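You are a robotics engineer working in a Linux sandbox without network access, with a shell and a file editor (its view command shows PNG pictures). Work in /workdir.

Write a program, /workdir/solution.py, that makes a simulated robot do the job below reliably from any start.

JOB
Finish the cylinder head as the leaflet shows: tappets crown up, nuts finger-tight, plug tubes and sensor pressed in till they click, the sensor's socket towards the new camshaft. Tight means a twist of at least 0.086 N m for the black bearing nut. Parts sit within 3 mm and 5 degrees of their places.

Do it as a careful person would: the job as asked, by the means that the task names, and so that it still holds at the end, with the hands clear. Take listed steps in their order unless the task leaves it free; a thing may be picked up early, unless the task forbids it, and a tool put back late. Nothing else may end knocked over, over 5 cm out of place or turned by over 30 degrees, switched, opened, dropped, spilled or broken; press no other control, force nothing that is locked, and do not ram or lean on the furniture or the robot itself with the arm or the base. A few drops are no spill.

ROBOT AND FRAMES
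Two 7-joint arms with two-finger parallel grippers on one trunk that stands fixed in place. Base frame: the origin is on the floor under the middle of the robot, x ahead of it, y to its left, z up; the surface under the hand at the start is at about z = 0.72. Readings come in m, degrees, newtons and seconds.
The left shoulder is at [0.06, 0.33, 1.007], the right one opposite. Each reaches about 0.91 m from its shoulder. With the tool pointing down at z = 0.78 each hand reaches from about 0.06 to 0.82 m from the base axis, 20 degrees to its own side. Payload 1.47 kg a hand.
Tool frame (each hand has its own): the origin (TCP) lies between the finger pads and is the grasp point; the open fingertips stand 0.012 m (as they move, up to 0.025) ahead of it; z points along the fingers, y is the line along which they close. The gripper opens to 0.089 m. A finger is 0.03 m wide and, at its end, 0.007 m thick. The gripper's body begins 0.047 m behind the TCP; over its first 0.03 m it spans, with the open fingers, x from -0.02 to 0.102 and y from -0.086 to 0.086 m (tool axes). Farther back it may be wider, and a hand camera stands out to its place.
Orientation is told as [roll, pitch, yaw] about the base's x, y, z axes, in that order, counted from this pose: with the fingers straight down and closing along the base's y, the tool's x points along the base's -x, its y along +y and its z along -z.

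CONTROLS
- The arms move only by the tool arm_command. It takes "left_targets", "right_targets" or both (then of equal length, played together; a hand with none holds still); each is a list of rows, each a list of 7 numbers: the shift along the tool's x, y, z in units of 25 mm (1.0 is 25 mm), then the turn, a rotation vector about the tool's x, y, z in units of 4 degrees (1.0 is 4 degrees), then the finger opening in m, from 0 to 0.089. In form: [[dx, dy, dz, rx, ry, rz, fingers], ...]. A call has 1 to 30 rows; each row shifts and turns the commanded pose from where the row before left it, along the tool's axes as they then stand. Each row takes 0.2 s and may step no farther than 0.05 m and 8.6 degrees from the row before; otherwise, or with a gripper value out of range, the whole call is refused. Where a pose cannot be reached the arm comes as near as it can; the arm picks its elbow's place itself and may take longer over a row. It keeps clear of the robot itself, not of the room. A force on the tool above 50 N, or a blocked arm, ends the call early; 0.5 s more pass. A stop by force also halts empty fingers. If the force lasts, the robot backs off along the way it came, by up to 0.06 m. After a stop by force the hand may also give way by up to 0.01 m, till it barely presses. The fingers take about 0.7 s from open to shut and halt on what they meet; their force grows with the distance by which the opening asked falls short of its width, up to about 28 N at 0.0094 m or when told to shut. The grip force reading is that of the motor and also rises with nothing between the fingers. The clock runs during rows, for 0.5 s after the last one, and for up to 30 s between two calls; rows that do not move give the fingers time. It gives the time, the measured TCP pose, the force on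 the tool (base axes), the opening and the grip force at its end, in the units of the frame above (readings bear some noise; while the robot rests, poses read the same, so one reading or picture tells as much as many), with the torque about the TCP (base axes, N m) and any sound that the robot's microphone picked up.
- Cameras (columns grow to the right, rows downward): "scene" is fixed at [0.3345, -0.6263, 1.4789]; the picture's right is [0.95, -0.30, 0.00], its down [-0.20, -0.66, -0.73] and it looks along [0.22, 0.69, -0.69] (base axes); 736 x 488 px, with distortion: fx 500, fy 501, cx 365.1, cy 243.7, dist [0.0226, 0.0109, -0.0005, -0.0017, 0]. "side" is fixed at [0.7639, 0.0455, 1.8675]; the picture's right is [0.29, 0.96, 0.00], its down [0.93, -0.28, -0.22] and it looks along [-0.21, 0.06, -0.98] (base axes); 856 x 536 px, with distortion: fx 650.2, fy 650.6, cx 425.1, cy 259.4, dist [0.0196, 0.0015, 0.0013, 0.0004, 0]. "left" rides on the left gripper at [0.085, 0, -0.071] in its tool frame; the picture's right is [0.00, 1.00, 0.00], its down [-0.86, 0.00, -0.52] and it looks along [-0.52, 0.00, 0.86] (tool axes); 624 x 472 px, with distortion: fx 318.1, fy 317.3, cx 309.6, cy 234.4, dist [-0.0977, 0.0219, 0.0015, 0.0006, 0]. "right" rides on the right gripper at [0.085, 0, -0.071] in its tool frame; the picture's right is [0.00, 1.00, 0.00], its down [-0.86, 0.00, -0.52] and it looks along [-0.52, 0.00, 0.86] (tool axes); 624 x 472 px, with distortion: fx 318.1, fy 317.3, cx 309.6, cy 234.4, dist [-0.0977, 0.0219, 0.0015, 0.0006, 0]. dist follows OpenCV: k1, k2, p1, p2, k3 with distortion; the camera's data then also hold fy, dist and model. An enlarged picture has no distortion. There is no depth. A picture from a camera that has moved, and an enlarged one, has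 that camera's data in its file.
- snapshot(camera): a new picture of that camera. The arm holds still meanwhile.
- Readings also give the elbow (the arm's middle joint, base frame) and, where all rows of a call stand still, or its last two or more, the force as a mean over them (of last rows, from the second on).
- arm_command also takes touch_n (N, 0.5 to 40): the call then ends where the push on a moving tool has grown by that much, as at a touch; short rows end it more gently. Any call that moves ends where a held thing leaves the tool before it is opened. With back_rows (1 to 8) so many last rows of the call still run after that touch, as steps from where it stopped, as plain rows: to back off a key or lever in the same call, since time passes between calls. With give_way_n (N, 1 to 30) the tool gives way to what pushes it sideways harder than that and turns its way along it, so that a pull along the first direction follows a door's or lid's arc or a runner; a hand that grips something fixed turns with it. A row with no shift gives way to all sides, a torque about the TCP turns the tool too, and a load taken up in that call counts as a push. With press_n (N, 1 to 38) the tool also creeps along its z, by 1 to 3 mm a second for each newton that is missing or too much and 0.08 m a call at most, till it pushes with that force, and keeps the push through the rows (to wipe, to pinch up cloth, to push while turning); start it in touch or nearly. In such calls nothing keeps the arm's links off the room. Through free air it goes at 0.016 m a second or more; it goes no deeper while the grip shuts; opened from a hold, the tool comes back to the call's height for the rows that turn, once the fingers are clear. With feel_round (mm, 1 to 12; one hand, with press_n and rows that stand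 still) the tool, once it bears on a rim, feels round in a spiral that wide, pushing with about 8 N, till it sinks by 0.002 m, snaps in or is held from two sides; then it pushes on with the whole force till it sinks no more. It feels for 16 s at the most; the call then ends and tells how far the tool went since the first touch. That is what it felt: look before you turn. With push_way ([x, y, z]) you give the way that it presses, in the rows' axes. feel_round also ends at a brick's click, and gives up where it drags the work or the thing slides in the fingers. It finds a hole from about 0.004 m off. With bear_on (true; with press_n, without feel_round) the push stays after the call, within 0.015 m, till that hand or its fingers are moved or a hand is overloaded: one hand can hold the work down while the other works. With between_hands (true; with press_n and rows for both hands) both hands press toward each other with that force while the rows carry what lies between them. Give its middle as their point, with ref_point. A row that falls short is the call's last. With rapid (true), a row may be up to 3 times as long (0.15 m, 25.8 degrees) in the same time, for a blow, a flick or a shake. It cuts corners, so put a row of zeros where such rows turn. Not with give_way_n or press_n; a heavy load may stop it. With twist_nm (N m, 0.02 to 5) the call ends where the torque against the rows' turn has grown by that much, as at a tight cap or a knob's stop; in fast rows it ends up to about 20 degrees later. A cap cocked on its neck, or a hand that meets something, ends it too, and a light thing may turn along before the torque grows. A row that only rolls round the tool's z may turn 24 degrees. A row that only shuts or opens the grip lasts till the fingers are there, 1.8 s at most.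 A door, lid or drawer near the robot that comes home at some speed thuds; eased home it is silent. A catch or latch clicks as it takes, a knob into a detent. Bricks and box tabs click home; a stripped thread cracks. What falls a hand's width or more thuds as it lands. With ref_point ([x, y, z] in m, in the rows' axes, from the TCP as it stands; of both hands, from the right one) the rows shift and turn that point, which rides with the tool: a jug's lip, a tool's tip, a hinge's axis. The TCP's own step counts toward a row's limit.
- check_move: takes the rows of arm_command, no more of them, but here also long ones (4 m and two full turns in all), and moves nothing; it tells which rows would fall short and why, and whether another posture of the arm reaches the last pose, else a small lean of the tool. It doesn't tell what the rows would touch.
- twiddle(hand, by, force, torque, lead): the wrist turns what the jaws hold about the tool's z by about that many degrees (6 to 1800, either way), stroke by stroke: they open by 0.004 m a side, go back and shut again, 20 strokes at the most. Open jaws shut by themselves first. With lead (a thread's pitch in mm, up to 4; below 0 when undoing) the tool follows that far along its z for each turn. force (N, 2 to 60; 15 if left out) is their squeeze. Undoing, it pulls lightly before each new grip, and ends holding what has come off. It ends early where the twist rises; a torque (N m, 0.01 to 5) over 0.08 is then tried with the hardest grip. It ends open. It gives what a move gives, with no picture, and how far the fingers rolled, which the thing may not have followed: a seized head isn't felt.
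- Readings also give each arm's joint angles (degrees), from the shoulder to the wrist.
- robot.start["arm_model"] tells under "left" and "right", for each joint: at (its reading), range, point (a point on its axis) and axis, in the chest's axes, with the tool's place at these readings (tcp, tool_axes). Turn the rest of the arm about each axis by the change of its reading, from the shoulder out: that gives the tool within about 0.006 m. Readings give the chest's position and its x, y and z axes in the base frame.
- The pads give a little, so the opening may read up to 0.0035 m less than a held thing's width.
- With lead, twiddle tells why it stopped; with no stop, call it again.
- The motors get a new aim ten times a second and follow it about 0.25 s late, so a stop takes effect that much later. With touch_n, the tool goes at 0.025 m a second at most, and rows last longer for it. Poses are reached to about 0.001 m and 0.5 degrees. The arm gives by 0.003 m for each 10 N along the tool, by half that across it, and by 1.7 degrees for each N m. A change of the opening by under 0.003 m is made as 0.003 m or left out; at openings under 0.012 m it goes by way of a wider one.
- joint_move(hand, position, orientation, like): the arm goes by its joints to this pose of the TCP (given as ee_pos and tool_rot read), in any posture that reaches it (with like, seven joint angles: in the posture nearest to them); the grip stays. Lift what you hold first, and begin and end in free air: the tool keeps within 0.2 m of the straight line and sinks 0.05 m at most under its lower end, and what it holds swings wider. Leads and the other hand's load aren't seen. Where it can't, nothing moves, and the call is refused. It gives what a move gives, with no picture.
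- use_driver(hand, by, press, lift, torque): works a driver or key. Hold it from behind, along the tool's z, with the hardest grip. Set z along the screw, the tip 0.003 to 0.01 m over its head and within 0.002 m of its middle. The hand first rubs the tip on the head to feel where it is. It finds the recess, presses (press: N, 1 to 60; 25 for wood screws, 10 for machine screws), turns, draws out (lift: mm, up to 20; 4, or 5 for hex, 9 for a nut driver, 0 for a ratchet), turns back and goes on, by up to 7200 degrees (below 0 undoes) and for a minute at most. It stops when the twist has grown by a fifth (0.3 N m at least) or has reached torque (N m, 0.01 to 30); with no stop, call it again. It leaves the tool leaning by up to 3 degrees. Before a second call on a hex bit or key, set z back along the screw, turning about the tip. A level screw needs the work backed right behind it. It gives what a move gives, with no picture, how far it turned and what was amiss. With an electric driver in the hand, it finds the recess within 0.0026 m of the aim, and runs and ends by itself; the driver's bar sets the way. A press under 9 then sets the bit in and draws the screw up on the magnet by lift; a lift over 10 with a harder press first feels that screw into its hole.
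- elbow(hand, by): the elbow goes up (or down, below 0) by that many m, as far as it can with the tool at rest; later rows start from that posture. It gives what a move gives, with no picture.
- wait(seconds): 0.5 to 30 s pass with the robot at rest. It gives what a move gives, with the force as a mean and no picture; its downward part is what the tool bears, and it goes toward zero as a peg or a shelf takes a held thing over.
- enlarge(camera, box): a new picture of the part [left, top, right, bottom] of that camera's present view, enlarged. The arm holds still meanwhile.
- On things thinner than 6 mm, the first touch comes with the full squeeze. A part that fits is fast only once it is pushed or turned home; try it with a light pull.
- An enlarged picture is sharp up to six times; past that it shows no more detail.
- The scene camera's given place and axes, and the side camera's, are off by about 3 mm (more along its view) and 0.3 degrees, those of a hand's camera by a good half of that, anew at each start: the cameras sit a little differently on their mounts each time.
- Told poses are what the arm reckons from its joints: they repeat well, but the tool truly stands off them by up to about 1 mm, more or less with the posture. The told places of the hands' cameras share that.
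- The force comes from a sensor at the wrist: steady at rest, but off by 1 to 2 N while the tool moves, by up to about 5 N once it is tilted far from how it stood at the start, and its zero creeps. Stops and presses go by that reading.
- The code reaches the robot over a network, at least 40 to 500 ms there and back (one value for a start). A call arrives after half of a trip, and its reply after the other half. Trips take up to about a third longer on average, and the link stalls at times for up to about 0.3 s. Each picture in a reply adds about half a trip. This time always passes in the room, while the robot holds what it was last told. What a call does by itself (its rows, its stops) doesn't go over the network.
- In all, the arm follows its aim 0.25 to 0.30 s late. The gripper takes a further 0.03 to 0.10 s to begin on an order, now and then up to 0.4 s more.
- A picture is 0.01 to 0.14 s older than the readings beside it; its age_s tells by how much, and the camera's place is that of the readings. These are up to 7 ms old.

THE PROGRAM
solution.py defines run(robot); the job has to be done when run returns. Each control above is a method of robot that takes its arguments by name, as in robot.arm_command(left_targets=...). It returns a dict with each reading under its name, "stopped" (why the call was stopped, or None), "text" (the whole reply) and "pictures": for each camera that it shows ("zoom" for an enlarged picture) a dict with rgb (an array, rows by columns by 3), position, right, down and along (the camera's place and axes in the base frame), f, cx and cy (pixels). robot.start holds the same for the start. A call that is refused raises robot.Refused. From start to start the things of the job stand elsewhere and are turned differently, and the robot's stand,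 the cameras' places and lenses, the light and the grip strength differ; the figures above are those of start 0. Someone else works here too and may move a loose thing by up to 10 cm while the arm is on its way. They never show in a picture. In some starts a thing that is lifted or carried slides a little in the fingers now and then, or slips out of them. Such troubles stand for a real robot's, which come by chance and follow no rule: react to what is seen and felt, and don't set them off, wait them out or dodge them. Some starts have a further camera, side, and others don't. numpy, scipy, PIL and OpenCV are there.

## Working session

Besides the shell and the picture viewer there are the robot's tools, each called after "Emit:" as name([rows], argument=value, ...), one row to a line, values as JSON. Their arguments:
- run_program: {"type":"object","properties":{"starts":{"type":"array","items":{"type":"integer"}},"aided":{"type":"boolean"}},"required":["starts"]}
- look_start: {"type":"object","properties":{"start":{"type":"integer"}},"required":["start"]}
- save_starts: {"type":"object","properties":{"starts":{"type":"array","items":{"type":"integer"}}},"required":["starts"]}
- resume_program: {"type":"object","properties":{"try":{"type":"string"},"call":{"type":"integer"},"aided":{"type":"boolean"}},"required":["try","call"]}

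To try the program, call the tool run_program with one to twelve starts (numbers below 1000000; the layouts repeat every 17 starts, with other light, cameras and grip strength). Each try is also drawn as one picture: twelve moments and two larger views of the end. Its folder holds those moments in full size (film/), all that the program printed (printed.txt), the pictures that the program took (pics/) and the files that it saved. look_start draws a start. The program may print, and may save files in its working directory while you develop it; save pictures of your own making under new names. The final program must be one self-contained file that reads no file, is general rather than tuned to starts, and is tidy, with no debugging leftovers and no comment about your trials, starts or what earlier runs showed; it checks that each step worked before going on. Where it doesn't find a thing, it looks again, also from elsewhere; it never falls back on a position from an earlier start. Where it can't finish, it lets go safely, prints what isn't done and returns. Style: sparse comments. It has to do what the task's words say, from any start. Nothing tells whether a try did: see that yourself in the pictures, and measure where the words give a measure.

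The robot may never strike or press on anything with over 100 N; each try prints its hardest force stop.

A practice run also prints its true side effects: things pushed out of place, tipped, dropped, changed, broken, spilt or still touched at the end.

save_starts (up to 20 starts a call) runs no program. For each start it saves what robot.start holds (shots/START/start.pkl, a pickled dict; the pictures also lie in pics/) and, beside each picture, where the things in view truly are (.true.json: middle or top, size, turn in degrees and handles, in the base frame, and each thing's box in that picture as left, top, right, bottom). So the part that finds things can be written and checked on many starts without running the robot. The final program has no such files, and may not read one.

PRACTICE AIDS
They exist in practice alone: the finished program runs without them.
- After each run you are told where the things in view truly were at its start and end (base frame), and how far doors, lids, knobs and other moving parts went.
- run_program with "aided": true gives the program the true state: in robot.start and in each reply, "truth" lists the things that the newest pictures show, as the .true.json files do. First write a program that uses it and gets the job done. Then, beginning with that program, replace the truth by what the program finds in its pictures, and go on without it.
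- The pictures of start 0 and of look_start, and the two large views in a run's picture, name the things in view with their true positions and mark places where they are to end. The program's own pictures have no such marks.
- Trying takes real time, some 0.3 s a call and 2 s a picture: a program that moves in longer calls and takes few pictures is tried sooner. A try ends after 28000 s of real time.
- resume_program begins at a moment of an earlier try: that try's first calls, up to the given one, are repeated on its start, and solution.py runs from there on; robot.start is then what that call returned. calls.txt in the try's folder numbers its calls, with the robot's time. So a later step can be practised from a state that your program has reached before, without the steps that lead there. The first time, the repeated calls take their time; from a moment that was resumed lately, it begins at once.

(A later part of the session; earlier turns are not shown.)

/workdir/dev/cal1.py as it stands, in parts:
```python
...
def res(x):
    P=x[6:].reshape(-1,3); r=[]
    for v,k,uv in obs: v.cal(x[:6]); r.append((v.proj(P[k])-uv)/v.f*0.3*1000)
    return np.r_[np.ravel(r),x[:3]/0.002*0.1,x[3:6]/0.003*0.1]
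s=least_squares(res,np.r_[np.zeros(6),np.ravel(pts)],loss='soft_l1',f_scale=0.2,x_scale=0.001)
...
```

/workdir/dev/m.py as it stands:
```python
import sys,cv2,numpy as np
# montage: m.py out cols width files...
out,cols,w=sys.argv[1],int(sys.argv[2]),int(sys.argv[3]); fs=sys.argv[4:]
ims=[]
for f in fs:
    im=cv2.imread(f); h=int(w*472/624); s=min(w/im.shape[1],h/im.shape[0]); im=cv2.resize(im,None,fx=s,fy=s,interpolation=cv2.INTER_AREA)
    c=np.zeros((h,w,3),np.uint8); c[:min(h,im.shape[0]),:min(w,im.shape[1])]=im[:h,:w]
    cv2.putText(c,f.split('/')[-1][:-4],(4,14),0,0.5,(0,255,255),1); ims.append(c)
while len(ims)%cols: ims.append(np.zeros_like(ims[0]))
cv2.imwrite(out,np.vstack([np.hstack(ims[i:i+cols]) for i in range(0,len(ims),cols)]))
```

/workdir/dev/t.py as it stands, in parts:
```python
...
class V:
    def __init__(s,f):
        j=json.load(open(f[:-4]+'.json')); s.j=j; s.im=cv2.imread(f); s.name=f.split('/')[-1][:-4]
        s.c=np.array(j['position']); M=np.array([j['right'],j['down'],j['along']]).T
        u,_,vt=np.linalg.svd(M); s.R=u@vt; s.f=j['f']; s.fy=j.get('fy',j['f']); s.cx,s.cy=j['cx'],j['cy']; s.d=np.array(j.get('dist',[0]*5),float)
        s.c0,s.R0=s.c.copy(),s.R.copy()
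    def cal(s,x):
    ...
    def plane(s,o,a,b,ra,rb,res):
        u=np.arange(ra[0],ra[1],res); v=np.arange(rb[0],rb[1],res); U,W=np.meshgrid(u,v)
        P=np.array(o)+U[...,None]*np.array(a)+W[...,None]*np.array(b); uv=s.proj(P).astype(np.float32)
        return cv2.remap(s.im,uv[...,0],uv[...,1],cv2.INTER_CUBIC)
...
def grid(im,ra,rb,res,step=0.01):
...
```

Emit:
run_program(starts=[0])

```text
start 0: the program ran to its end; ended at 115 s after 81 calls; force stops 0; side effects: none; picture: runs/007_start0/film.png
truly, at the start (base frame, m): bucket tappet middle [0.551, 0.371, 0.732], turned -92.0 degrees; bucket tappet middle [0.365, 0.243, 0.732], turned 175.0 degrees; bucket tappet middle [0.746, 0.244, 0.732], turned 95.0 degrees; bucket tappet middle [0.394, 0.46, 0.732], turned 145.0 degrees; bucket tappet middle [0.499, 0.54, 0.732], turned -16.0 degrees; bucket tappet middle [0.627, 0.373, 0.732], turned -67.0 degrees; inlet camshaft middle [0.427, 0.161, 0.75], turned -90.0 degrees; bearing cap middle [0.539, -0.276, 0.73], turned 63.0 degrees; bearing cap middle [0.635, -0.236, 0.73], turned -14.0 degrees; bearing cap middle [0.391, -0.237, 0.73], turned -176.0 degrees; black bearing nut middle [0.394, -0.154, 0.725], turned 113.0 degrees; black bearing nut middle [0.757, 0.013, 0.725], turned -6.0 degrees; plug tube middle [0.74, 0.352, 0.733], turned 116.0 degrees; black bearing nut middle [0.577, -0.104, 0.725], turned 177.0 degrees; black bearing nut middle [0.724, -0.077, 0.725], turned -116.0 degrees; plug tube middle [0.851, 0.461, 0.733], turned -117.0 degrees
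truly, at the end (base frame, m): bucket tappet middle [0.551, 0.371, 0.732], turned -92.0 degrees; bucket tappet middle [0.365, 0.243, 0.732], turned 175.0 degrees; bucket tappet middle [0.746, 0.244, 0.732], turned 95.0 degrees; bucket tappet middle [0.394, 0.46, 0.732], turned 145.0 degrees; bucket tappet middle [0.499, 0.54, 0.732], turned -16.0 degrees; bucket tappet middle [0.627, 0.373, 0.732], turned -67.0 degrees; inlet camshaft middle [0.427, 0.161, 0.75], turned -90.0 degrees; bearing cap middle [0.539, -0.276, 0.73], turned 63.0 degrees; bearing cap middle [0.635, -0.236, 0.73], turned -14.0 degrees; bearing cap middle [0.391, -0.237, 0.73], turned -176.0 degrees; black bearing nut middle [0.394, -0.154, 0.725], turned 113.0 degrees; black bearing nut middle [0.757, 0.013, 0.725], turned -6.0 degrees; plug tube middle [0.74, 0.352, 0.733], turned 116.0 degrees; black bearing nut middle [0.577, -0.104, 0.725], turned 177.0 degrees; black bearing nut middle [0.724, -0.077, 0.725], turned -116.0 degrees; plug tube middle [0.851, 0.461, 0.733], turned -117.0 degrees
.4, -7.9, 98.5, 3.2, 61.8, 7.3] None [] [0.0, 0.5, 0.0] 0.0
left t 79.0 err [ 0.8 -0.2 -0.1] 0.17 [13.1, 26.5, -7.8, 105.3, 4.8, 48.8, 3.0] None [] [0.6, 0.3, -0.1] 0.0
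left t 81.4 err [ 0.3  0.1 24.8] 0.1 [13.0, 27.8, -7.6, 106.0, 5.0, 46.7, 2.9] stopped in row 7 (left hand): the force on the tool changed by as much as was asked; the commanded pose now lies on the row's line, as far along as the tool got [] [-0.4, 0.6, 0.3] 0.0
[0, 0, 0] [0.6153, 0.2701, 0.8148] [0.1, -0.3, -179.8] [-0.3, 0.5, 0.5] 0.0 23.1 None
[0, 0, 1] [0.6155, 0.2701, 0.8147] [0.1, -0.2, -179.8] [-0.4, 0.5, 2.3] 0.0 22.9 None
[0, 0, 1] [0.6155, 0.2701, 0.8147] [0.1, -0.2, -179.8] [-1.8, 0.7, 4.5] 0.0 22.7 None
[0, 0, -1] [0.6155, 0.2701, 0.8147] [0.1, -0.2, -179.8] [-0.4, 0.6, 2.8] 0.0 22.6 None
[0, 0, -1] [0.6154, 0.2701, 0.8148] [0.1, -0.3, -179.8] [0.0, 0.6, 1.1] 0.0 22.6 None
[0, 0, -1] [0.6152, 0.2702, 0.8157] [0.1, -0.3, -179.8] [0.0, 0.6, 0.2] 0.0 22.5 None
[0, 0, -1] [0.6154, 0.27, 0.817] [0.1, -0.3, -179.8] [0.1, 0.6, -0.1] 0.0 22.8 None
left t 91.4 err [-0.5  0.4 -0.4] 0.0 [13.2, 17.9, -8.2, 97.0, 2.9, 65.5, 4.4] None [] [0.0, 0.5, -0.1] 0.0
left t 93.7 err [-0.1  0.2  0. ] 0.1 [28.4, -2.4, 4.2, 114.2, 0.2, 68.2, 32.6] None [] [0.3, 0.4, -0.2] 0.0888
right t 95.2 err [-0.1 -0.2  0.1] 0.17 [-2.5, -16.7, 5.7, 112.1, 1.6, 84.6, 92.7] None [] [0.0, -0.1, 0.0] 0.0888
right t 97.7 err [ 0.  -0.4  0.3] 0.05 [0.7, -11.7, -11.0, 130.5, 57.1, 82.8, 60.6] None [] [0.3, -0.5, 0.9] 0.0888
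zoom [178, 168, 440, 366] 733.8 313.6 157.1 (471, 624, 3)
left t 102.6 err [-0.2  0.2  0.1] 0.2 [25.9, -2.5, 6.7, 114.3, 0.2, 68.0, 122.5] None [] [0.1, 0.3, 0.2] 0.0888
left t 104.3 err [-0.2  0.2  0. ] 0.2 [25.9, -2.5, 6.7, 114.3, 0.2, 68.0, 122.3] None [] [0.4, 0.5, 0.0] 0.0888
zoom [233, 184, 386, 300] 1277.5 312.6 204.7 (471, 624, 3)
left t 106.9 err [-0.2  0.2  0.1] 0.0 [25.9, -2.5, 6.7, 114.3, 0.2, 68.0, 122.3] None [] [0.2, 0.2, 0.1] 0.0601
zoom [233, 184, 386, 300] 1277.5 312.6 204.7 (471, 624, 3)
left t 109.5 err [ 0.6 -1.3  0.4] 0.0 [26.0, -2.3, 6.7, 114.0, 0.2, 68.1, 122.4] None [] [0.1, 0.5, 0.0] 0.04
zoom [233, 184, 386, 300] 1277.5 312.6 204.7 (471, 624, 3)
left t 111.7 err [-0.1  0.2 -0.9] 0.1 [25.9, -2.5, 6.7, 114.5, 0.2, 67.9, 122.3] None [] [0.1, 0.2, 0.6] 0.02
zoom [233, 184, 386, 300] 1277.5 312.6 204.7 (471, 624, 3)
left t 114.1 err [-0.1  0.1  0.1] 0.1 [25.9, -2.5, 6.7, 114.3, 0.2, 68.0, 122.3] None [] [0.2, 0.5, 0.0] 0.0
zoom [233, 184, 386, 300] 1277.5 312.6 204.7 (471, 624, 3)
```

```bash
cd /workdir; d=$(ls -d runs/*|tail -1); cat $d/printed.txt | cut -c1-200; ls $d/pics/*.png | tr '\n' ' '
```

```text
jm [ -2.9 -16.3  -0.  128.3   0.   68.1  87.1] 0.0 [-4.6, -16.3, 1.5, 128.3, 0.5, 68.2, 86.6] [0.4496, -0.3499, 0.9997] [0.1, 0.0, 90.0] 5.5
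jm [-10.2 -15.2  -0.  127.2  -0.   67.9  79.8] 0.0 [-10.2, -15.3, 0.0, 127.4, 0.2, 67.8, 79.6] [0.4499, 0.3997, 0.9994] [0.1, -0.1, -90.1] 8.3
left t 10.9 err [ 0.3 -0.1 -0.5] 0.14 [6.2, 20.5, 14.5, 93.9, -5.4, 66.4, 112.0] None [] [0.1, 0.4, -0.2] 0.0888
[0, 0, 0] [0.6007, 0.1502, 0.9495] [-0.1, 0.0, -89.9] [-0.1, 0.1, 0.0] 0.0888 0.1 None
[0, 0, 0] [0.6007, 0.1502, 0.9495] [-0.1, 0.0, -89.9] [-0.1, 0.0, 0.2] 0.0888 0.0 None
left t 15.8 err [-0.2  0.5  0.2] 0.14 [1.3, -38.4, 6.7, 170.4, 5.7, 47.9, 92.9] None [] [0.0, 0.5, -0.3] 0.0888
[0, 0, 0] [0.2999, 0.3005, 0.8502] [-0.1, 0.0, -89.9] [0.1, 0.5, -0.4] 0.0888 0.0 None
[0, 0, 0] [0.2999, 0.3005, 0.8501] [-0.1, 0.0, -89.9] [0.0, 0.4, -0.3] 0.0888 0.0 None
left t 21.3 err [0.7 0.2 1.8] 0.28 [-13.1, 45.4, -2.8, 70.0, 2.1, 64.9, 74.2] None [] [0.5, 0.3, 0.3] 0.0888
[0, 0, 0] [0.7007, 0.4998, 0.8517] [-0.1, 0.0, -89.9] [-0.1, 0.7, 0.1] 0.0888 0.0 None
[0, 0, 0] [0.7007, 0.4999, 0.8517] [-0.1, 0.0, -89.9] [-0.1, 0.8, 0.2] 0.0888 0.0 None
left t 27.9 err [-3.   1.2 -3.6] 0.42 [31.1, 6.1, 22.4, 122.4, -3.3, 51.8, 145.0] None [] [-0.1, 0.3, 0.1] 0.0888
[0, 0, 0] [0.3471, -0.0485, 0.8964] [0.2, -0.1, -90.4] [0.0, 0.3, 0.0] 0.0888 0.0 None
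[0, 0, 0] [0.3471, -0.0485, 0.8963] [0.2, -0.1, -90.4] [-0.3, 0.5, 0.2] 0.0888 0.0 None
left t 33.4 err [-0.5  1.1  1.6] 0.32 [2.1, -9.5, -12.1, 138.6, -2.6, 50.5, 81.8] None [] [-0.1, 0.1, 0.1] 0.0888
[0, 0, 0] [0.4493, 0.4, 0.9015] [0.3, 0.2, -90.0] [-0.2, 0.6, 0.3] 0.0888 0.0 None
[0, 0, 0] [0.4493, 0.4, 0.9014] [0.3, 0.2, -90.0] [-0.2, 0.4, -0.3] 0.0888 0.1 None
[1, 0, 0] [0.4487, 0.4013, 0.9015] [0.3, 0.2, -90.0] [0.1, 0.3, -0.2] 0.0888 0.1 None
[1, 0, 0] [0.4491, 0.4024, 0.9014] [0.3, 0.2, -89.9] [0.2, 0.6, -0.5] 0.0888 0.1 None
[0.3, 0, 0] [0.4491, 0.4023, 0.9015] [0.3, 0.2, -90.0] [0.1, 0.3, -0.3] 0.0888 0.1 None
[0.3, 0, 0] [0.4491, 0.4023, 0.9015] [0.3, 0.2, -90.0] [-0.2, 0.2, -0.2] 0.0888 0.0 None
[-0.3, 0, 0] [0.4491, 0.4023, 0.9015] [0.3, 0.2, -90.0] [0.1, 0.4, -0.3] 0.0888 0.1 None
[-0.3, 0, 0] [0.4491, 0.4023, 0.9015] [0.3, 0.2, -90.0] [0.1, 0.4, -0.4] 0.0888 0.0 None
[-1, 0, 0] [0.4485, 0.4012, 0.9015] [0.3, 0.2, -90.0] [0.1, 0.4, -0.3] 0.0888 0.0 None
[0, 1, 0] [0.4497, 0.4008, 0.9015] [0.3, 0.2, -90.0] [0.1, 0.3, -0.1] 0.0888 0.1 None
[0, 0.3, 0] [0.4506, 0.4007, 0.9015] [0.3, 0.2, -90.0] [0.2, 0.5, -0.1] 0.0888 0.0 None
[0, -0.3, 0] [0.4498, 0.4011, 0.9015] [0.4, 0.3, -90.0] [0.1, 0.6, -0.1] 0.0888 0.0 None
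[0, -1, 0] [0.4494, 0.4011, 0.9014] [0.3, 0.2, -90.0] [0.0, 0.7, -0.3] 0.0888 0.1 None
[0, 0, 1] [0.4486, 0.4014, 0.9003] [0.3, 0.2, -90.0] [0.1, 0.5, 0.1] 0.0888 0.0 None
[0, 0, 0.3] [0.4486, 0.4014, 0.9004] [0.3, 0.2, -90.0] [-0.2, 0.6, -0.1] 0.0888 0.1 None
[0, 0, -0.3] [0.4486, 0.4014, 0.9004] [0.3, 0.2, -90.0] [-0.1, 0.8, -0.1] 0.0888 0.2 None
[0, 0, -1] [0.4487, 0.4012, 0.9018] [0.4, 0.2, -90.0] [0.0, 0.7, 0.1] 0.0888 0.0 None
left t 55.9 err [ 0.   0.3 -0.4] 0.3 [8.4, -9.1, -18.3, 138.1, -3.6, 50.8, -7.2] None [] [0.0, 0.5, 0.1] 0.0888
left t 57.6 err [-0.3  0.7 -0.4] 0.14 [11.7, 6.7, -14.3, 145.3, 3.9, 28.5, -5.8] None [] [0.2, 0.2, 0.1] 0.0
left t 61.3 err [-0.6  0.3  9.7] 0.1 [10.5, 13.1, -12.4, 145.4, 8.0, 22.2, -8.8] stopped in row 14 (left hand): the force on the tool changed by as much as was asked; the commanded pose now lies on th
t: 61.3
left_ee_pos: [0.4494, 0.3503, 0.7447]
left_tool_rot: [0.2, -0.2, -179.8]
left_ft_force: [-0.2, 0.6, 0.5]
left_moment: [-0.08, -0.01, 0.01]
left_gripper_width: 0.0
left_gripper_force: 22.5
left_joint angles: [10.5, 13.1, -12.4, 145.4, 8.0, 22.2, -8.8]
left_elbow: [0.1761, 0.3201, 1.281]
right_ee_pos: [0.4499, -0.35, 1.0]
right_tool_rot: [0.1, 0.0, 90.1]
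right_ft_force: [-0.2, -0.2, 0.1]
right_moment: [0.03, -0.03, 0.01]
right_gripper_width: 0.0888
right_gripper_force: 0.0
right_joint angles: [-4.6, -16.3, 1.5, 128.2, 0.4, 68.2, 86.6]
right_elbow: [0.028, -0.3261, 1.303]
left joints allow a turn about the tool's z of: [220.0, -220.0]
chest position: [-0.0002, -0.0001, 1.007]
chest axes: [[1.0, 0.0, 0.0], [0.0, 1.0, 0.0], [0.0, 0.0, 1.0]]
stopped in row 14 (left hand): the force on the tool changed by as much as was asked; the commanded pose now lies on the row's line, as far along as the tool got
[0, 0, 0] [0.4495, 0.3503, 0.7447] [0.2, -0.2, -179.8] [0.0, 0.7, 0.5] 0.0 22.8 None
[0, 0, 0] [0.4495, 0.3503, 0.7447] [0.2, -0.2, -179.8] [-0.2, 0.6, 0.5] 0.0 22.8 None
[0, 0, 1] [0.4495, 0.3503, 0.7447] [0.2, -0.1, -179.8] [-0.9, 0.7, 2.9] 0.0 22.7 None
[0, 0, 1] [0.4495, 0.3503, 0.7446] [0.2, -0.1, -179.8] [-2.2, 0.5, 5.4] 0.0 22.9 None
[0, 0, 0] [0.4495, 0.3503, 0.7446] [0.2, -0.1, -179.8] [-2.1, 0.6, 5.5] 0.0 23.1 None
[0, 0, 1] [0.4495, 0.3503, 0.7446] [0.2, -0.1, -179.8] [-3.5, 0.6, 8.2] 0.0 22.7 None
[0, 0, -1] [0.4495, 0.3503, 0.7446] [0.2, -0.1, -179.8] [-2.1, 0.6, 5.4] 0.0 23.0 None
[0, 0, -1] [0.4495, 0.3503, 0.7447] [0.2, -0.1, -179.8] [-1.2, 0.7, 3.0] 0.0 22.9 None
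[0, 0, -1] [0.4495, 0.3503, 0.7447] [0.2, -0.2, -179.8] [0.0, 0.7, 0.5] 0.0 22.6 None
[0, 0, -1] [0.4495, 0.3502, 0.7457] [0.2, -0.2, -179.8] [-0.1, 0.6, 0.3] 0.0 22.7 None
[0, 0, -1] [0.4496, 0.3503, 0.7467] [0.2, -0.2, -179.8] [0.0, 0.7, 0.1] 0.0 22.4 None
left t 75.6 err [ 0.5 -0.9 -0.1] 0.1 [11.3, -11.9, -13.7, 137.4, -3.3, 54.4, 0.1] None [] [0.0, 0.4, -0.2] 0.0
left t 77.5 err [-0.1 -0.7  0.1] 0.22 [16.1, 20.4, -7.9, 98.5, 3.2, 61.8, 7.3] None [] [0.0, 0.5, 0.0] 0.0
left t 79.0 err [ 0.8 -0.2 -0.1] 0.17 [13.1, 26.5, -7.8, 105.3, 4.8, 48.8, 3.0] None [] [0.6, 0.3, -0.1] 0.0
left t 81.4 err [ 0.3  0.1 24.8] 0.1 [13.0, 27.8, -7.6, 106.0, 5.0, 46.7, 2.9] stopped in row 7 (left hand): the force on the tool changed by as much as was asked; the commanded pose now lies on the r
[0, 0, 0] [0.6153, 0.2701, 0.8148] [0.1, -0.3, -179.8] [-0.3, 0.5, 0.5] 0.0 23.1 None
[0, 0, 1] [0.6155, 0.2701, 0.8147] [0.1, -0.2, -179.8] [-0.4, 0.5, 2.3] 0.0 22.9 None
[0, 0, 1] [0.6155, 0.2701, 0.8147] [0.1, -0.2, -179.8] [-1.8, 0.7, 4.5] 0.0 22.7 None
[0, 0, -1] [0.6155, 0.2701, 0.8147] [0.1, -0.2, -179.8] [-0.4, 0.6, 2.8] 0.0 22.6 None
[0, 0, -1] [0.6154, 0.2701, 0.8148] [0.1, -0.3, -179.8] [0.0, 0.6, 1.1] 0.0 22.6 None
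[0, 0, -1] [0.6152, 0.2702, 0.8157] [0.1, -0.3, -179.8] [0.0, 0.6, 0.2] 0.0 22.5 None
[0, 0, -1] [0.6154, 0.27, 0.817] [0.1, -0.3, -179.8] [0.1, 0.6, -0.1] 0.0 22.8 None
left t 91.4 err [-0.5  0.4 -0.4] 0.0 [13.2, 17.9, -8.2, 97.0, 2.9, 65.5, 4.4] None [] [0.0, 0.5, -0.1] 0.0
left t 93.7 err [-0.1  0.2  0. ] 0.1 [28.4, -2.4, 4.2, 114.2, 0.2, 68.2, 32.6] None [] [0.3, 0.4, -0.2] 0.0888
right t 95.2 err [-0.1 -0.2  0.1] 0.17 [-2.5, -16.7, 5.7, 112.1, 1.6, 84.6, 92.7] None [] [0.0, -0.1, 0.0] 0.0888
right t 97.7 err [ 0.  -0.4  0.3] 0.05 [0.7, -11.7, -11.0, 130.5, 57.1, 82.8, 60.6] None [] [0.3, -0.5, 0.9] 0.0888
zoom [178, 168, 440, 366] 733.8 313.6 157.1 (471, 624, 3)
left t 102.6 err [-0.2  0.2  0.1] 0.2 [25.9, -2.5, 6.7, 114.3, 0.2, 68.0, 122.5] None [] [0.1, 0.3, 0.2] 0.0888
left t 104.3 err [-0.2  0.2  0. ] 0.2 [25.9, -2.5, 6.7, 114.3, 0.2, 68.0, 122.3] None [] [0.4, 0.5, 0.0] 0.0888
zoom [233, 184, 386, 300] 1277.5 312.6 204.7 (471, 624, 3)
left t 106.9 err [-0.2  0.2  0.1] 0.0 [25.9, -2.5, 6.7, 114.3, 0.2, 68.0, 122.3] None [] [0.2, 0.2, 0.1] 0.0601
zoom [233, 184, 386, 300] 1277.5 312.6 204.7 (471, 624, 3)
left t 109.5 err [ 0.6 -1.3  0.4] 0.0 [26.0, -2.3, 6.7, 114.0, 0.2, 68.1, 122.4] None [] [0.1, 0.5, 0.0] 0.04
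zoom [233, 184, 386, 300] 1277.5 312.6 204.7 (471, 624, 3)
left t 111.7 err [-0.1  0.2 -0.9] 0.1 [25.9, -2.5, 6.7, 114.5, 0.2, 67.9, 122.3] None [] [0.1, 0.2, 0.6] 0.02
zoom [233, 184, 386, 300] 1277.5 312.6 204.7 (471, 624, 3)
left t 114.1 err [-0.1  0.1  0.1] 0.1 [25.9, -2.5, 6.7, 114.3, 0.2, 68.0, 122.3] None [] [0.2, 0.5, 0.0] 0.0
zoom [233, 184, 386, 300] 1277.5 312.6 204.7 (471, 624, 3)
runs/007_start0/pics/000_left.png runs/007_start0/pics/000_right.png runs/007_start0/pics/000_scene.png runs/007_start0/pics/000_side.png runs/007_start0/pics/079_right.png runs/007_start0/pics/080_left.png runs/007_start0/pics/081_zoom.png runs/007_start0/pics/083_right.png runs/007_start0/pics/086_zoom.png runs/007_start0/pics/087_left.png runs/007_start0/pics/089_zoom.png runs/007_start0/pics/090_left.png runs/007_start0/pics/093_zoom.png runs/007_start0/pics/094_left.png runs/007_start0/pics/096_zoom.png runs/007_start0/pics/097_left.png runs/007_start0/pics/099_zoom.png runs/007_start0/pics/100_left.png 
```

```bash
cd /workdir
p=runs/007_start0/pics; python3 dev/m.py v/a.png 3 624 $p/079_right.png $p/083_right.png $p/086_zoom.png $p/096_zoom.png $p/080_left.png $p/097_left.png
```

```text
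(no output)
```

View /workdir/v/a.png

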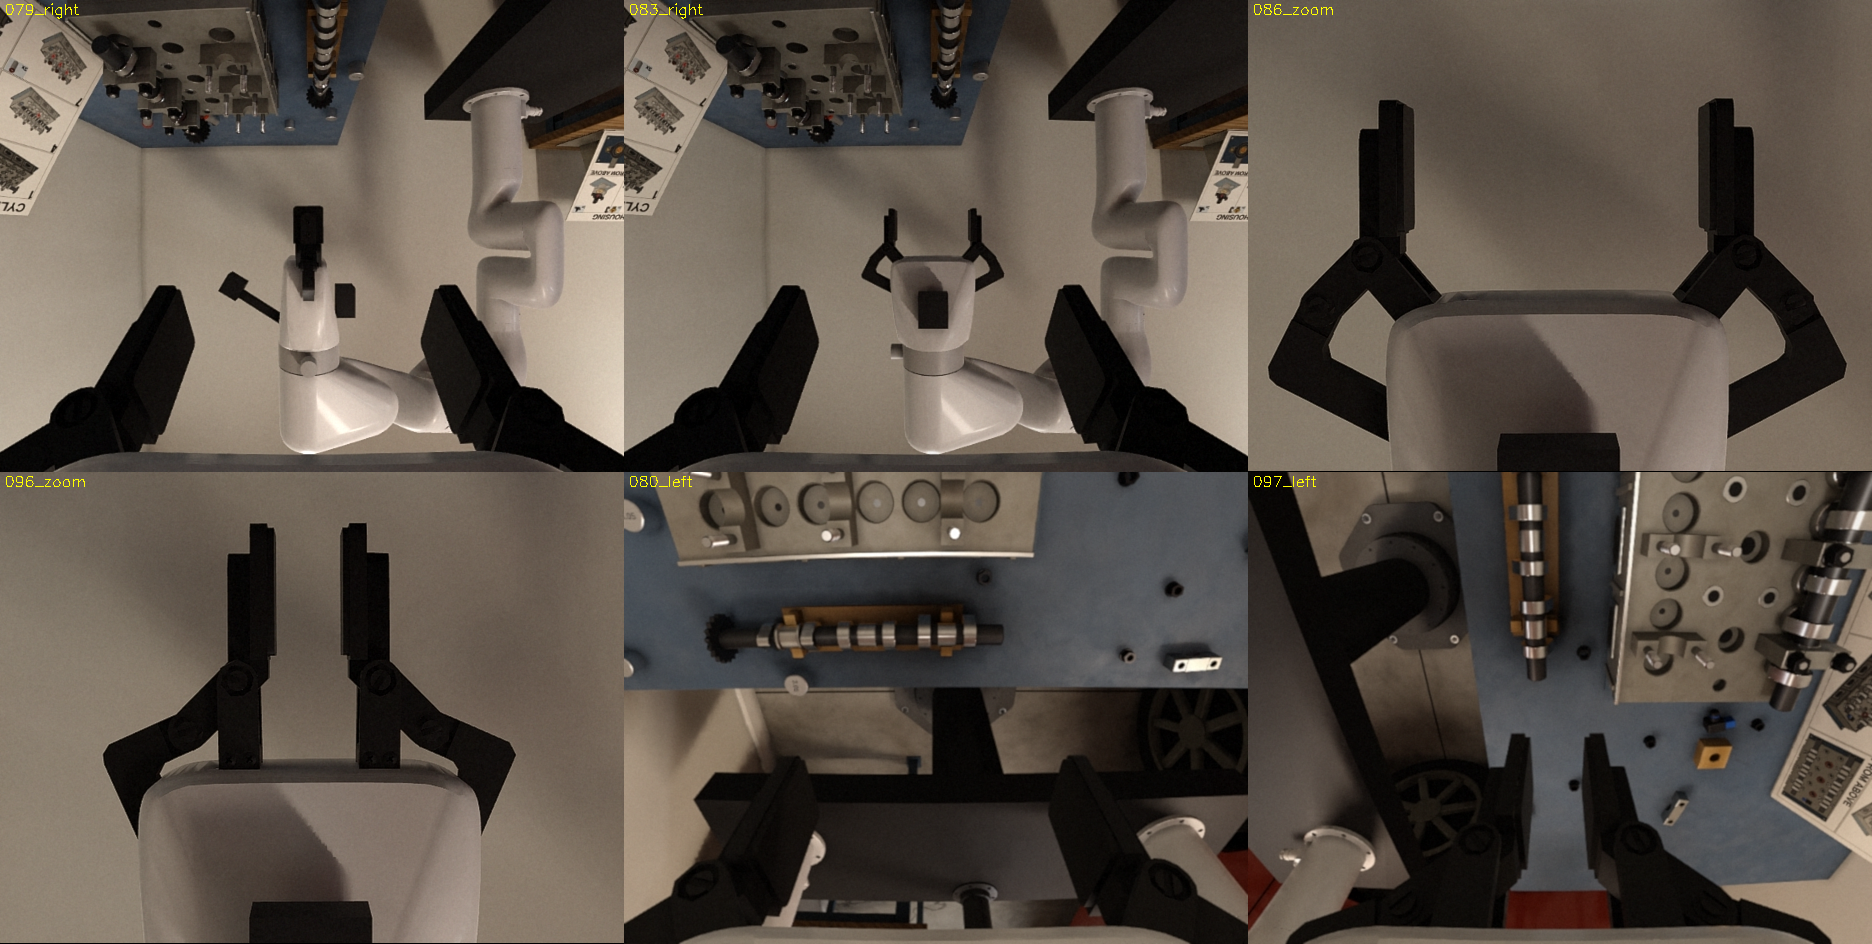

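```bash
cd /workdir/dev; sed -i "s/s.c0,s.R0=s.c.copy(),s.R.copy()/s.c0,s.R0=s.c.copy(),s.R.copy(); s.cx-=0.5*('dist' not in j); s.cy-=0.5*('dist' not in j)/" t.py; cat > g1.py <<'E'
from t import *
p='../runs/007_start0/pics/'
ims=[]
def br(im): return (255*(im/255.)**0.6).astype(np.uint8)
v=V(p+'081_zoom.png'); a=((-0.12,0.12),(-0.2,0.04),0.0004)
ims.append(grid(br(v.plane([0.45,0.08,1.0],[1,0,0],[0,0,-1],*a)),*a,0.02))
for f in ('086','096'):
    v=V(p+f+'_zoom.png'); a=((-0.1,0.1),(-0.16,0.04),0.0004/1.2)
    ims.append(grid(br(v.plane([0.45,0.08,1.0],[1,0,0],[0,0,-1],*a)),*a,0.01)[:600,:600])
cv2.imwrite('../v/a.png',np.hstack([i[:600,:600] for i in ims]))
E
python3 g1.py
sed -i 's/P=x\[6:\].reshape(-1,3); r=\[\]/P=x[6:].reshape(-1,3); r=[]/; s/return np.r_\[np.ravel(r),/return np.r_[np.ravel(r),(P[:,2]-0.7905)*1e4,/' cal1.py; python3 cal1.py | cut -c1-900
```

```text
46 [[0.6394 0.1905 0.79  ]
 [0.6397 0.1085 0.79  ]
 [0.6392 0.2796 0.79  ]
 [0.5874 0.1904 0.79  ]
 [0.5876 0.1083 0.79  ]
 [0.5872 0.2795 0.79  ]]
[ 0.15187006  0.37386223 -2.30278786] [-0.23662795  0.02781135 -0.01982446]
[[640.5  191.31 790.5 ]
 [640.9  108.59 790.5 ]
 [640.27 281.1  790.5 ]
 [588.06 191.06 790.5 ]
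 [588.36 108.36 790.5 ]
 [587.65 280.92 790.5 ]]
006_zoom 0 [ 0.06 -0.09] | 006_zoom 1 [-0.02 -0.01] | 006_zoom 2 [ 0.  -0.1] | 006_zoom 3 [ 0.01 -0.13] | 006_zoom 4 [-0.06 -0.04] | 006_zoom 5 [ 0.09 -0.23] | 007_zoom 4 [-0.01 -0.04] | 008_zoom 3 [ 0.02 -0.1 ] | 008_zoom 4 [-0.02 -0.04] | 009_zoom 3 [ 0.01 -0.1 ] | 009_zoom 5 [ 0.07 -0.2 ] | 011_zoom 1 [0.02 0.01] | 011_zoom 0 [ 0.06 -0.1 ] | 011_zoom 4 [ 0.01 -0.1 ] | 011_zoom 3 [ 0.06 -0.16] | 013_zoom 0 [ 0.02 -0.1 ] | 013_zoom 2 [-0.02 -0.07] | 013_zoom 3 [ 0.03 -0.15] | 018_zoom 4 [0.03 0.18] | 018_zoom 0 [0.12 0.05] | 018_zoom 3 [0.05 0.09] | 020_zoom 4 [0.03 0.08] | 021_zoom 3 [0.08 0.01] | 023_zoom 4 [0.05 0.08] | 024_zoom 0 [0.13 0.07] | 024_zoom 3 [0.07 0.11] | 029_zoom 5 [ 0.06 -0.08] | 029_zoom 3 [0.04 0.  ] | 029_zoom 4 [0.02 0.08] | 030_zoom 4 [0.08 0.07] | 031_zoom 4 [-0.01  0.11] | 032_zoom 3 [ 0.07 -0.02] | 034_zoom 3 [-0.05  0.02] | 034_zoom 4 [-0.02  0.08] | 035_zoom
```

View /workdir/v/a.png

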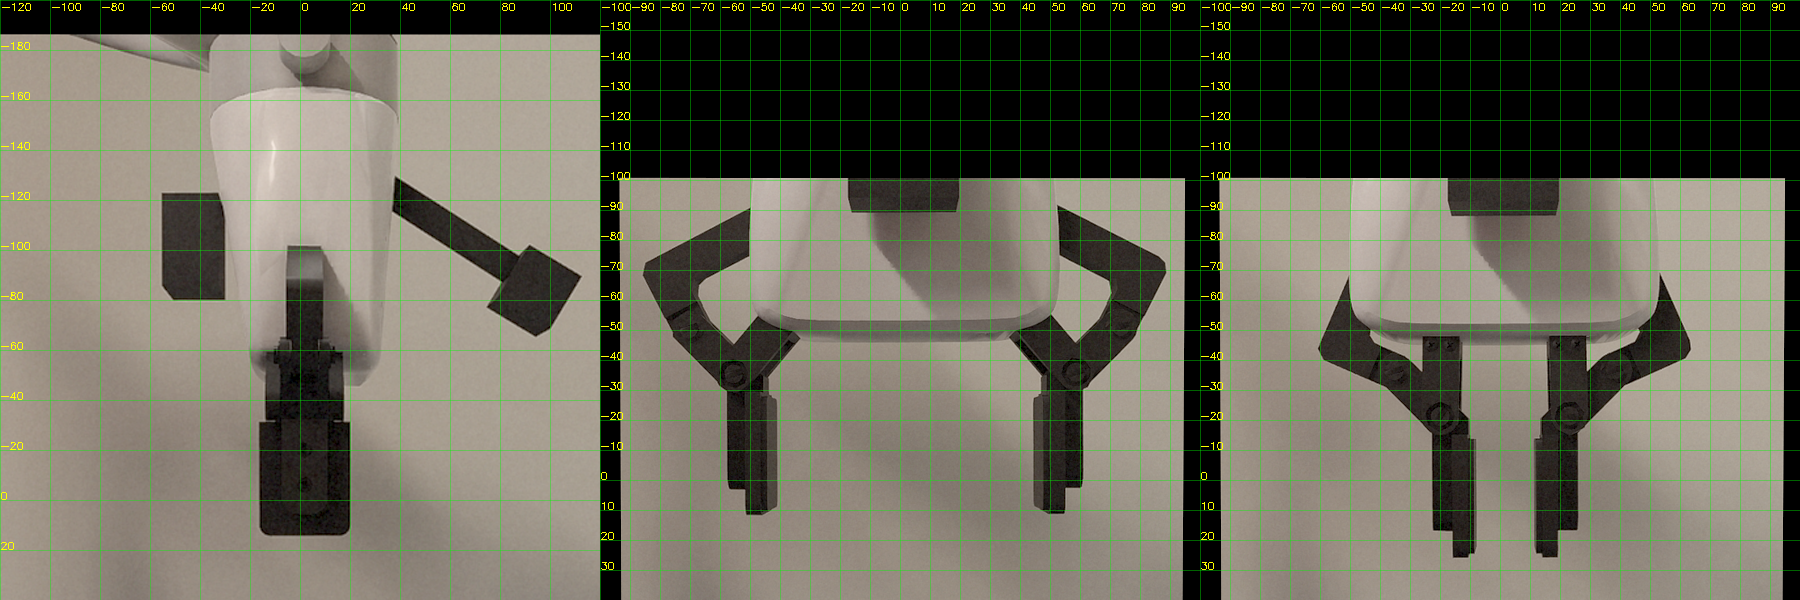

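```bash
mkdir -p /workdir/src; cd /workdir
cat > src/00_head.py <<'E'
"""Finishes the inlet side of the cylinder head: tappets, sensor, camshaft, caps, nuts, plug tubes."""
import itertools

import cv2
import numpy as np
from scipy.optimize import least_squares
from scipy.spatial.transform import Rotation

BENCH = 0.72
X, Y, Z = np.eye(3)
DOWN = np.diag([-1.0, 1.0, -1.0])
WIDE = 0.089


class Trouble(Exception):
    """A step did not work out."""


def vec(*values):
    return np.array(values, float)


def unit(v):
    return v / np.linalg.norm(v, axis=-1, keepdims=True)


def rot(axis, degrees):
    return Rotation.from_rotvec(np.radians(degrees) * np.asarray(axis, float)).as_matrix()


def rotvec(matrix):
    return Rotation.from_matrix(matrix).as_rotvec()


def angle_between(a, b):
    return np.degrees(np.linalg.norm(rotvec(a.T @ b)))


def heading(v):
    return np.degrees(np.arctan2(v[1], v[0]))


class Pose:
    def __init__(self, p=(0, 0, 0), R=np.eye(3)):
        self.p, self.R = np.array(p, float), np.array(R, float)

    def __matmul__(self, other):
        if isinstance(other, Pose):
            return Pose(self.p + self.R @ other.p, self.R @ other.R)
        return self.p + np.asarray(other, float) @ self.R.T

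    @property
    def inv(self):
        return Pose(-self.R.T @ self.p, self.R.T)

    def moved(self, shift):
        return Pose(self.p + shift, self.R)

    def nudged(self, x):
        """Shifted by x[:3] and turned by the rotation vector x[3:], both in its own axes."""
        return self @ Pose(x[:3], Rotation.from_rotvec(x[3:]).as_matrix())

    def towards(self, other, share):
        turn = Rotation.from_rotvec(share * rotvec(self.R.T @ other.R)).as_matrix()
        return Pose(self.p + share * (other.p - self.p), self.R @ turn)


def tool_axes(yaw, lean=0.0):
    """Fingers down, turned by yaw, then leant about the closing line (above 0: tips towards the camera)."""
    return rot(Z, yaw) @ DOWN @ rot(Y, lean)
E
cat > src/10_arm.py <<'E'


# ---------------------------------------------------------------- the arms

def tip_reach(opening):
    """How far the fingertips stand ahead of the TCP."""
    return np.sqrt(0.055 ** 2 - (0.0355 - (WIDE - opening) / 2) ** 2) - 0.0303


def hand_balls(opening):
    """The gripper, camera and wrist as balls (x, y, z, radius) in the tool frame; the pads come first."""
    h, t = opening / 2, tip_reach(opening)
    balls = [(x, s * (h + 0.0035), t - z, 0.0035) for z in (0.0035, 0.011, 0.019, 0.027, 0.035)
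             for x in (-0.012, -0.006, 0, 0.006, 0.012) for s in (-1, 1)]
    for s in (-1, 1):
        balls += [(x, s * (h + 0.007), t - z, 0.0065) for x in (-0.006, 0.006) for z in (0.015, 0.025, 0.035)]
        balls += [(0, s * (h + y), t - z, 0.014) for y, z in ((0.01, 0.048), (0.025, 0.06), (0.04, 0.072))]
        balls += [(0, s * y, -z, r) for y, z, r in
                  ((0.01, 0.07, 0.024), (0.032, 0.07, 0.024), (0.024, 0.1, 0.034), (0.012, 0.14, 0.042))]
    balls += [(0.091, 0, -0.078, 0.027), (0.06, 0, -0.108, 0.015), (-0.042, 0, -0.1, 0.026),
              (0, 0, -0.185, 0.055), (0, 0, -0.25, 0.055)]
    return np.array(balls)


class Chain:
    """Kinematics of one arm, for many poses at once."""

    def __init__(self, start, side):
        model = start["arm_model"][side]
        chest = Pose(start["chest position"], np.array(start["chest axes"]).T)
        self.at, self.range = np.radians(model["at"]), np.radians(model["range"])
        self.points = chest @ model["point"]
        self.axes = unit(np.array(model["axis"]) @ chest.R.T)
        self.tool = chest @ Pose(model["tcp"], np.array(model["tool_axes"]).T)
        self.shoulder = self.points[0]
        self.sign = np.sign(self.axes[0, 2])
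        self.cross = np.array([np.cross(np.eye(3), a) for a in self.axes])

    def forward(self, q):
        R, t = np.tile(np.eye(3), (len(q), 1, 1)), np.zeros((len(q), 3))
        points, axes = [], []
        for point, axis, K, a in zip(self.points, self.axes, self.cross, (q - self.at).T[:, :, None, None]):
            points.append(R @ point + t)
            axes.append(R @ axis)
            R = R @ (np.eye(3) + np.sin(a) * K + (1 - np.cos(a)) * (K @ K))
            t = points[-1] - R @ point
        return R @ self.tool.p + t, R @ self.tool.R, np.stack(points, 1), np.stack(axes, 1)

    def solve(self, poses, q=None):
        """Elbow-up joint angles for the poses, and the degrees that are left to the nearest limit."""
        p, R = np.array([a.p for a in poses]), np.array([a.R for a in poses])
        if q is None:
            bearing = np.arctan2(p[:, 1] - self.shoulder[1], p[:, 0] - self.shoulder[0])
            roll = bearing - np.arctan2(-R[:, 0, 1], R[:, 1, 1]) + np.pi
            q = np.tile([0, 0.2, 0, 1.8, 0, 1.2, 0], (len(p), 1))
            q[:, 0], q[:, 6] = self.sign * bearing, self.sign * roll
        free = [0, 1, 3, 4, 5, 6]
        q = np.array(q, float)
        q[:, 2] = 0
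        for _ in range(18):
            tip, axes_now, points, axes = self.forward(q)
            miss = np.c_[p - tip, 0.3 * rotvec(R @ axes_now.transpose(0, 2, 1))]
            J = np.concatenate([np.cross(axes, tip[:, None] - points), 0.3 * axes], 2)[:, free]
            step = np.linalg.solve(J @ J.transpose(0, 2, 1) + 2e-4 * np.eye(6), J @ miss[..., None])[..., 0]
            q[:, free] += step * np.minimum(1, 0.5 / (np.abs(step).max(1, keepdims=True) + 1e-9))
            q[:, 3] = np.maximum(q[:, 3], 0.45)
        q[:, 6] = (q[:, 6] + np.pi) % (2 * np.pi) - np.pi
        return q, np.where(np.linalg.norm(miss, axis=1) < 1e-3, self.slack(q), -99.0)

    def slack(self, q):
        limits = np.degrees(np.minimum(q - self.range[:, 0], self.range[:, 1] - q).min(1))
        stretched, flat_wrist = np.degrees(q[:, 3]) - 32, np.degrees(q[:, 5]) - 6
        return np.minimum.reduce([limits - 6, stretched, flat_wrist, 125 - np.abs(np.degrees(q[:, 4]))])

    def balls(self, q):
        """The upper arm, forearm and wrist as balls."""
        points = self.forward(q)[2]
        shoulder, elbow, wrist = points[:, 1], points[:, 3], points[:, 5]
        middles = [(shoulder + elbow) / 2] + [elbow + s * (wrist - elbow) for s in (0, 0.33, 0.67, 1)]
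        return np.concatenate([np.stack(middles, 1), np.full((len(q), 5, 1), 0.075)], 2)


class Hand:
    def __init__(self, robot, side):
        self.robot, self.side = robot, side
        self.chain = Chain(robot.start, side)
        self.mount = np.zeros(6)
        self.opening = WIDE
        self.load = np.zeros((0, 4))
        self.read(robot.start)
        self.aim = self.pose

    def read(self, reply):
        def get(name):
            return reply[f"{self.side}_{name}"]
        turn = Rotation.from_euler("xyz", get("tool_rot"), degrees=True).as_matrix()
        self.pose = Pose(get("ee_pos"), turn @ DOWN)
        self.q = np.radians(get("joint angles"))
        self.force, self.moment = np.array(get("ft_force")), np.array(get("moment"))
        self.width = get("gripper_width")
        self.stopped, self.text = reply["stopped"], reply["text"]

    def follow(self, poses, **options):
        """Plays the poses, one a row. False if the call was stopped."""
        for first in range(0, len(poses), 30):
            rows, begin = [], self.aim
            for pose in poses[first:first + 30]:
                step = self.aim.inv @ pose
                rows.append([*(step.p / 0.025).tolist(), *(np.degrees(rotvec(step.R)) / 4).tolist(),
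                             float(self.opening)])
                self.aim = pose
            self.read(self.robot.arm_command(**{f"{self.side}_targets": rows}, **options))
            if self.stopped or options.keys() & {"press_n", "give_way_n"}:
                way = self.aim.p - begin.p
                if "touch_n" in options and np.linalg.norm(way) > 1e-4 and angle_between(begin.R, self.aim.R) < 1:
                    self.aim = begin.towards(self.aim, (self.pose.p - begin.p) @ way / (way @ way))
                if np.linalg.norm(self.aim.p - self.pose.p) > 0.002 or "touch_n" not in options:
                    self.aim = self.pose
            if self.stopped:
                return False
        return True

    def line(self, goal, step=0.02, **options):
        n = max(1, np.linalg.norm(goal.p - self.aim.p) / step, angle_between(self.aim.R, goal.R) / 6)
        shares = np.linspace(0, 1, int(np.ceil(n)) + 1)[1:]
        return self.follow([self.aim.towards(goal, s) for s in shares], **options)

    def shift(self, by, step=0.02, **options):
        return self.line(self.aim.moved(by), step, **options)

    def settle(self, goal, within=0.0003):
        """Corrects the aim until the measured pose is the goal."""
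        for gain in (1, 0.8, 0.7, 0.6, 0.5):
            miss, turn = goal.p - self.pose.p, rotvec(goal.R @ self.pose.R.T)
            if np.linalg.norm(miss) > 0.012:
                raise Trouble(f"the {self.side} arm does not get there")
            if np.linalg.norm(miss[:2]) < within and abs(miss[2]) < 2 * within and np.linalg.norm(turn) < 0.007:
                return
            self.line(Pose(self.aim.p + gain * miss, Rotation.from_rotvec(gain * turn).as_matrix() @ self.aim.R))

    def fingers(self, opening):
        self.opening = opening
        self.follow([self.aim])

    def rest(self, rows=3, **options):
        return self.follow([self.aim] * rows, **options)

    def swing(self, pose, q):
        """Goes by the joints into the posture q."""
        angles = Rotation.from_matrix(pose.R @ DOWN).as_euler("xyz", degrees=True)
        self.read(self.robot.joint_move(hand=self.side, position=pose.p.tolist(), orientation=angles.tolist(),
                                        like=np.degrees(q).tolist()))
        self.aim = pose

    def balls(self, poses, q, opening, load=None):
        own = hand_balls(opening) if load is None else np.vstack([hand_balls(opening), load])
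        p, R = np.array([a.p for a in poses]), np.array([a.R for a in poses])
        middles = p[:, None] + own[:, :3] @ R.transpose(0, 2, 1)
        radii = np.broadcast_to(own[:, 3:], (len(p), len(own), 1))
        return np.concatenate([np.concatenate([middles, radii], 2), self.chain.balls(q)], 1)
E
cat > dev/x1.py <<'E'

def vis(h,P,az,el,dist,rad,roll=0,name=''):
    # camera looks at P from azimuth/elevation
    d=-np.array([np.cos(np.radians(el))*np.cos(np.radians(az)),np.cos(np.radians(el))*np.sin(np.radians(az)),np.sin(np.radians(el))])
    c=np.array([0.085,0,-0.071]); cands=[]
    for yaw in range(0,360,15):
      for row in (8,18,28,36):
        u=np.array([-np.sin(np.radians(row)),0,np.cos(np.radians(row))])
        R=tool_axes(yaw); ax=np.cross(R@u,d); R=rot(unit(ax+1e-9),np.degrees(np.arccos(np.clip((R@u)@d,-1,1))))@R
        cands.append(Pose(np.array(P)-dist*d-R@c,R))
    q,sl=h.chain.solve(cands); B=h.balls(cands,q,0.089); low=(B[...,2]-B[...,3]).min(1); far=(B[...,0]+B[...,3]).max(1)
    cost=np.abs(q-h.q).sum(1)*0.3+np.array([1+p.R[2,2] for p in cands])*3+100*(sl<3)+100*(low<0.875)+100*(far>0.80)
    i=np.argmin(cost)
    if cost[i]>50: print('no view',name,az,el); return
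    up=Pose([h.aim.p[0],h.aim.p[1],max(h.aim.p[2],0.97)],h.aim.R); h.line(up)
    g=cands[i]; hi=Pose([g.p[0],g.p[1],max(g.p[2],0.97)],g.R)
    h.swing(hi,q[i]); h.line(g); h.rest()
    return True
def zoom(h,P,rad):
    p,R=h.pose.p,h.pose.R
    c=p+R@[0.085,0,-0.071]; al=R@[-0.518,0,0.8554]; dn=R@[-0.8554,0,-0.518]; rt=R@[0,1,0]
    d=np.array(P)-c; z=d@al; x,y=d@rt/z,d@dn/z; k=1-0.0977*(x*x+y*y)+0.0219*(x*x+y*y)**2
    u,v=309.6+318*x*k,234.4+317*y*k; hh=max(39,318*rad/z)
    box=[int(max(0,u-hh*1.32)),int(max(0,v-hh)),int(min(624,u+hh*1.32)),int(min(472,v+hh))]
    if box[3]-box[1]<20 or box[2]-box[0]<20: return
    return h.robot.enlarge(camera=h.side,box=box)
E
cat src/00_head.py src/10_arm.py dev/x1.py > solution.py; cat >> solution.py <<'E'
def run(robot):
    L,R=Hand(robot,'left'),Hand(robot,'right')
    g=Pose([0.3,0.38,1.12],tool_axes(180)); L.swing(g,L.chain.solve([g])[0][0])
    H=np.array([0.515,-0.1,0.8])
    for az,el,dist in ((0,89,0.22),(180,65,0.4),(180,50,0.28),(0,55,0.28),(-90,50,0.28),(90,55,0.28),(-135,35,0.33)):
        if vis(R,H,az,el,dist,0):
            for P in ([0,0.04,0],[-0.04,-0.085,0.01],[-0.04,0,0.01],[-0.04,0.09,0.01],[0.05,0.11,0.03]): zoom(R,H+P,0.075 if P[0]==0 else 0.05)
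    for P,rad in (([0.64,-0.32,0.73],0.03),([0.575,-0.375,0.73],0.035),([0.373,-0.32,0.73],0.035),([0.437,-0.439,0.725],0.02)):
        for az,el in ((0,89),(180,42),(-90,45)):
            if vis(R,P,az,el,0.26,0): zoom(R,P,rad)
    for az,el in ((0,89),(0,50),(-100,45)):
        if vis(R,[0.327,-0.089,0.75],az,el,0.33,0):
            for y in (-0.1,0,0.1): zoom(R,[0.327,-0.089+y,0.75],0.05)
    for az,el in ((0,89),(180,45),(-90,45)):
        if vis(R,[0.52,0.205,0.733],az,el,0.26,0): zoom(R,[0.52,0.205,0.733],0.035)
E
```

```text
(no output)
```

Emit:
run_program(starts=[5])

```text
start 5: the program ran to its end; ended at 138 s after 140 calls; force stops 0; side effects: none; picture: runs/008_start5/film.png
truly, at the start (base frame, m): bucket tappet middle [0.617, 0.19, 0.732], turned -87.0 degrees; bucket tappet middle [0.383, 0.204, 0.732], turned 64.0 degrees; bucket tappet middle [0.569, 0.195, 0.732], turned -92.0 degrees; bucket tappet middle [0.337, 0.145, 0.732], turned 6.0 degrees; bucket tappet middle [0.716, 0.111, 0.732], turned 175.0 degrees; bucket tappet middle [0.405, 0.143, 0.732], turned 104.0 degrees; inlet camshaft middle [0.327, -0.089, 0.75], turned -90.0 degrees; bearing cap middle [0.672, -0.066, 0.73], turned 53.0 degrees; bearing cap middle [0.658, -0.19, 0.73], turned -35.0 degrees; bearing cap middle [0.373, -0.32, 0.73], turned 55.0 degrees; black bearing nut middle [0.437, -0.439, 0.725], turned 137.0 degrees; black bearing nut middle [0.393, -0.494, 0.725], turned -169.0 degrees; plug tube middle [0.64, 0.336, 0.733], turned -39.0 degrees; black bearing nut middle [0.472, -0.32, 0.725], turned 75.0 degrees; black bearing nut middle [0.372, -0.428, 0.725], turned 41.0 degrees; plug tube middle [0.639, 0.038, 0.733], turned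 -154.0 degrees
truly, at the end (base frame, m): bucket tappet middle [0.617, 0.19, 0.732], turned -87.0 degrees; bucket tappet middle [0.383, 0.204, 0.732], turned 64.0 degrees; bucket tappet middle [0.569, 0.195, 0.732], turned -92.0 degrees; bucket tappet middle [0.337, 0.145, 0.732], turned 6.0 degrees; bucket tappet middle [0.716, 0.111, 0.732], turned 175.0 degrees; bucket tappet middle [0.405, 0.143, 0.732], turned 104.0 degrees; inlet camshaft middle [0.327, -0.089, 0.75], turned -90.0 degrees; bearing cap middle [0.672, -0.066, 0.73], turned 53.0 degrees; bearing cap middle [0.658, -0.19, 0.73], turned -35.0 degrees; bearing cap middle [0.373, -0.32, 0.73], turned 55.0 degrees; black bearing nut middle [0.437, -0.439, 0.725], turned 137.0 degrees; black bearing nut middle [0.393, -0.494, 0.725], turned -169.0 degrees; plug tube middle [0.64, 0.336, 0.733], turned -39.0 degrees; black bearing nut middle [0.472, -0.32, 0.725], turned 75.0 degrees; black bearing nut middle [0.372, -0.428, 0.725], turned 41.0 degrees; plug tube middle [0.639, 0.038, 0.733], turned -154.0 degrees
no view  180 42
no view  180 42
no view  180 42
no view  180 42
```

```bash
cd /workdir; d=$(ls -d runs/*|tail -1); echo $d; ls $d/pics/*zoom.png | wc -l;  python3 dev/m.py v/a.png 6 330 $(ls $d/pics/*zoom.png | tail -n 24)
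```

```text
runs/008_start5
55
```

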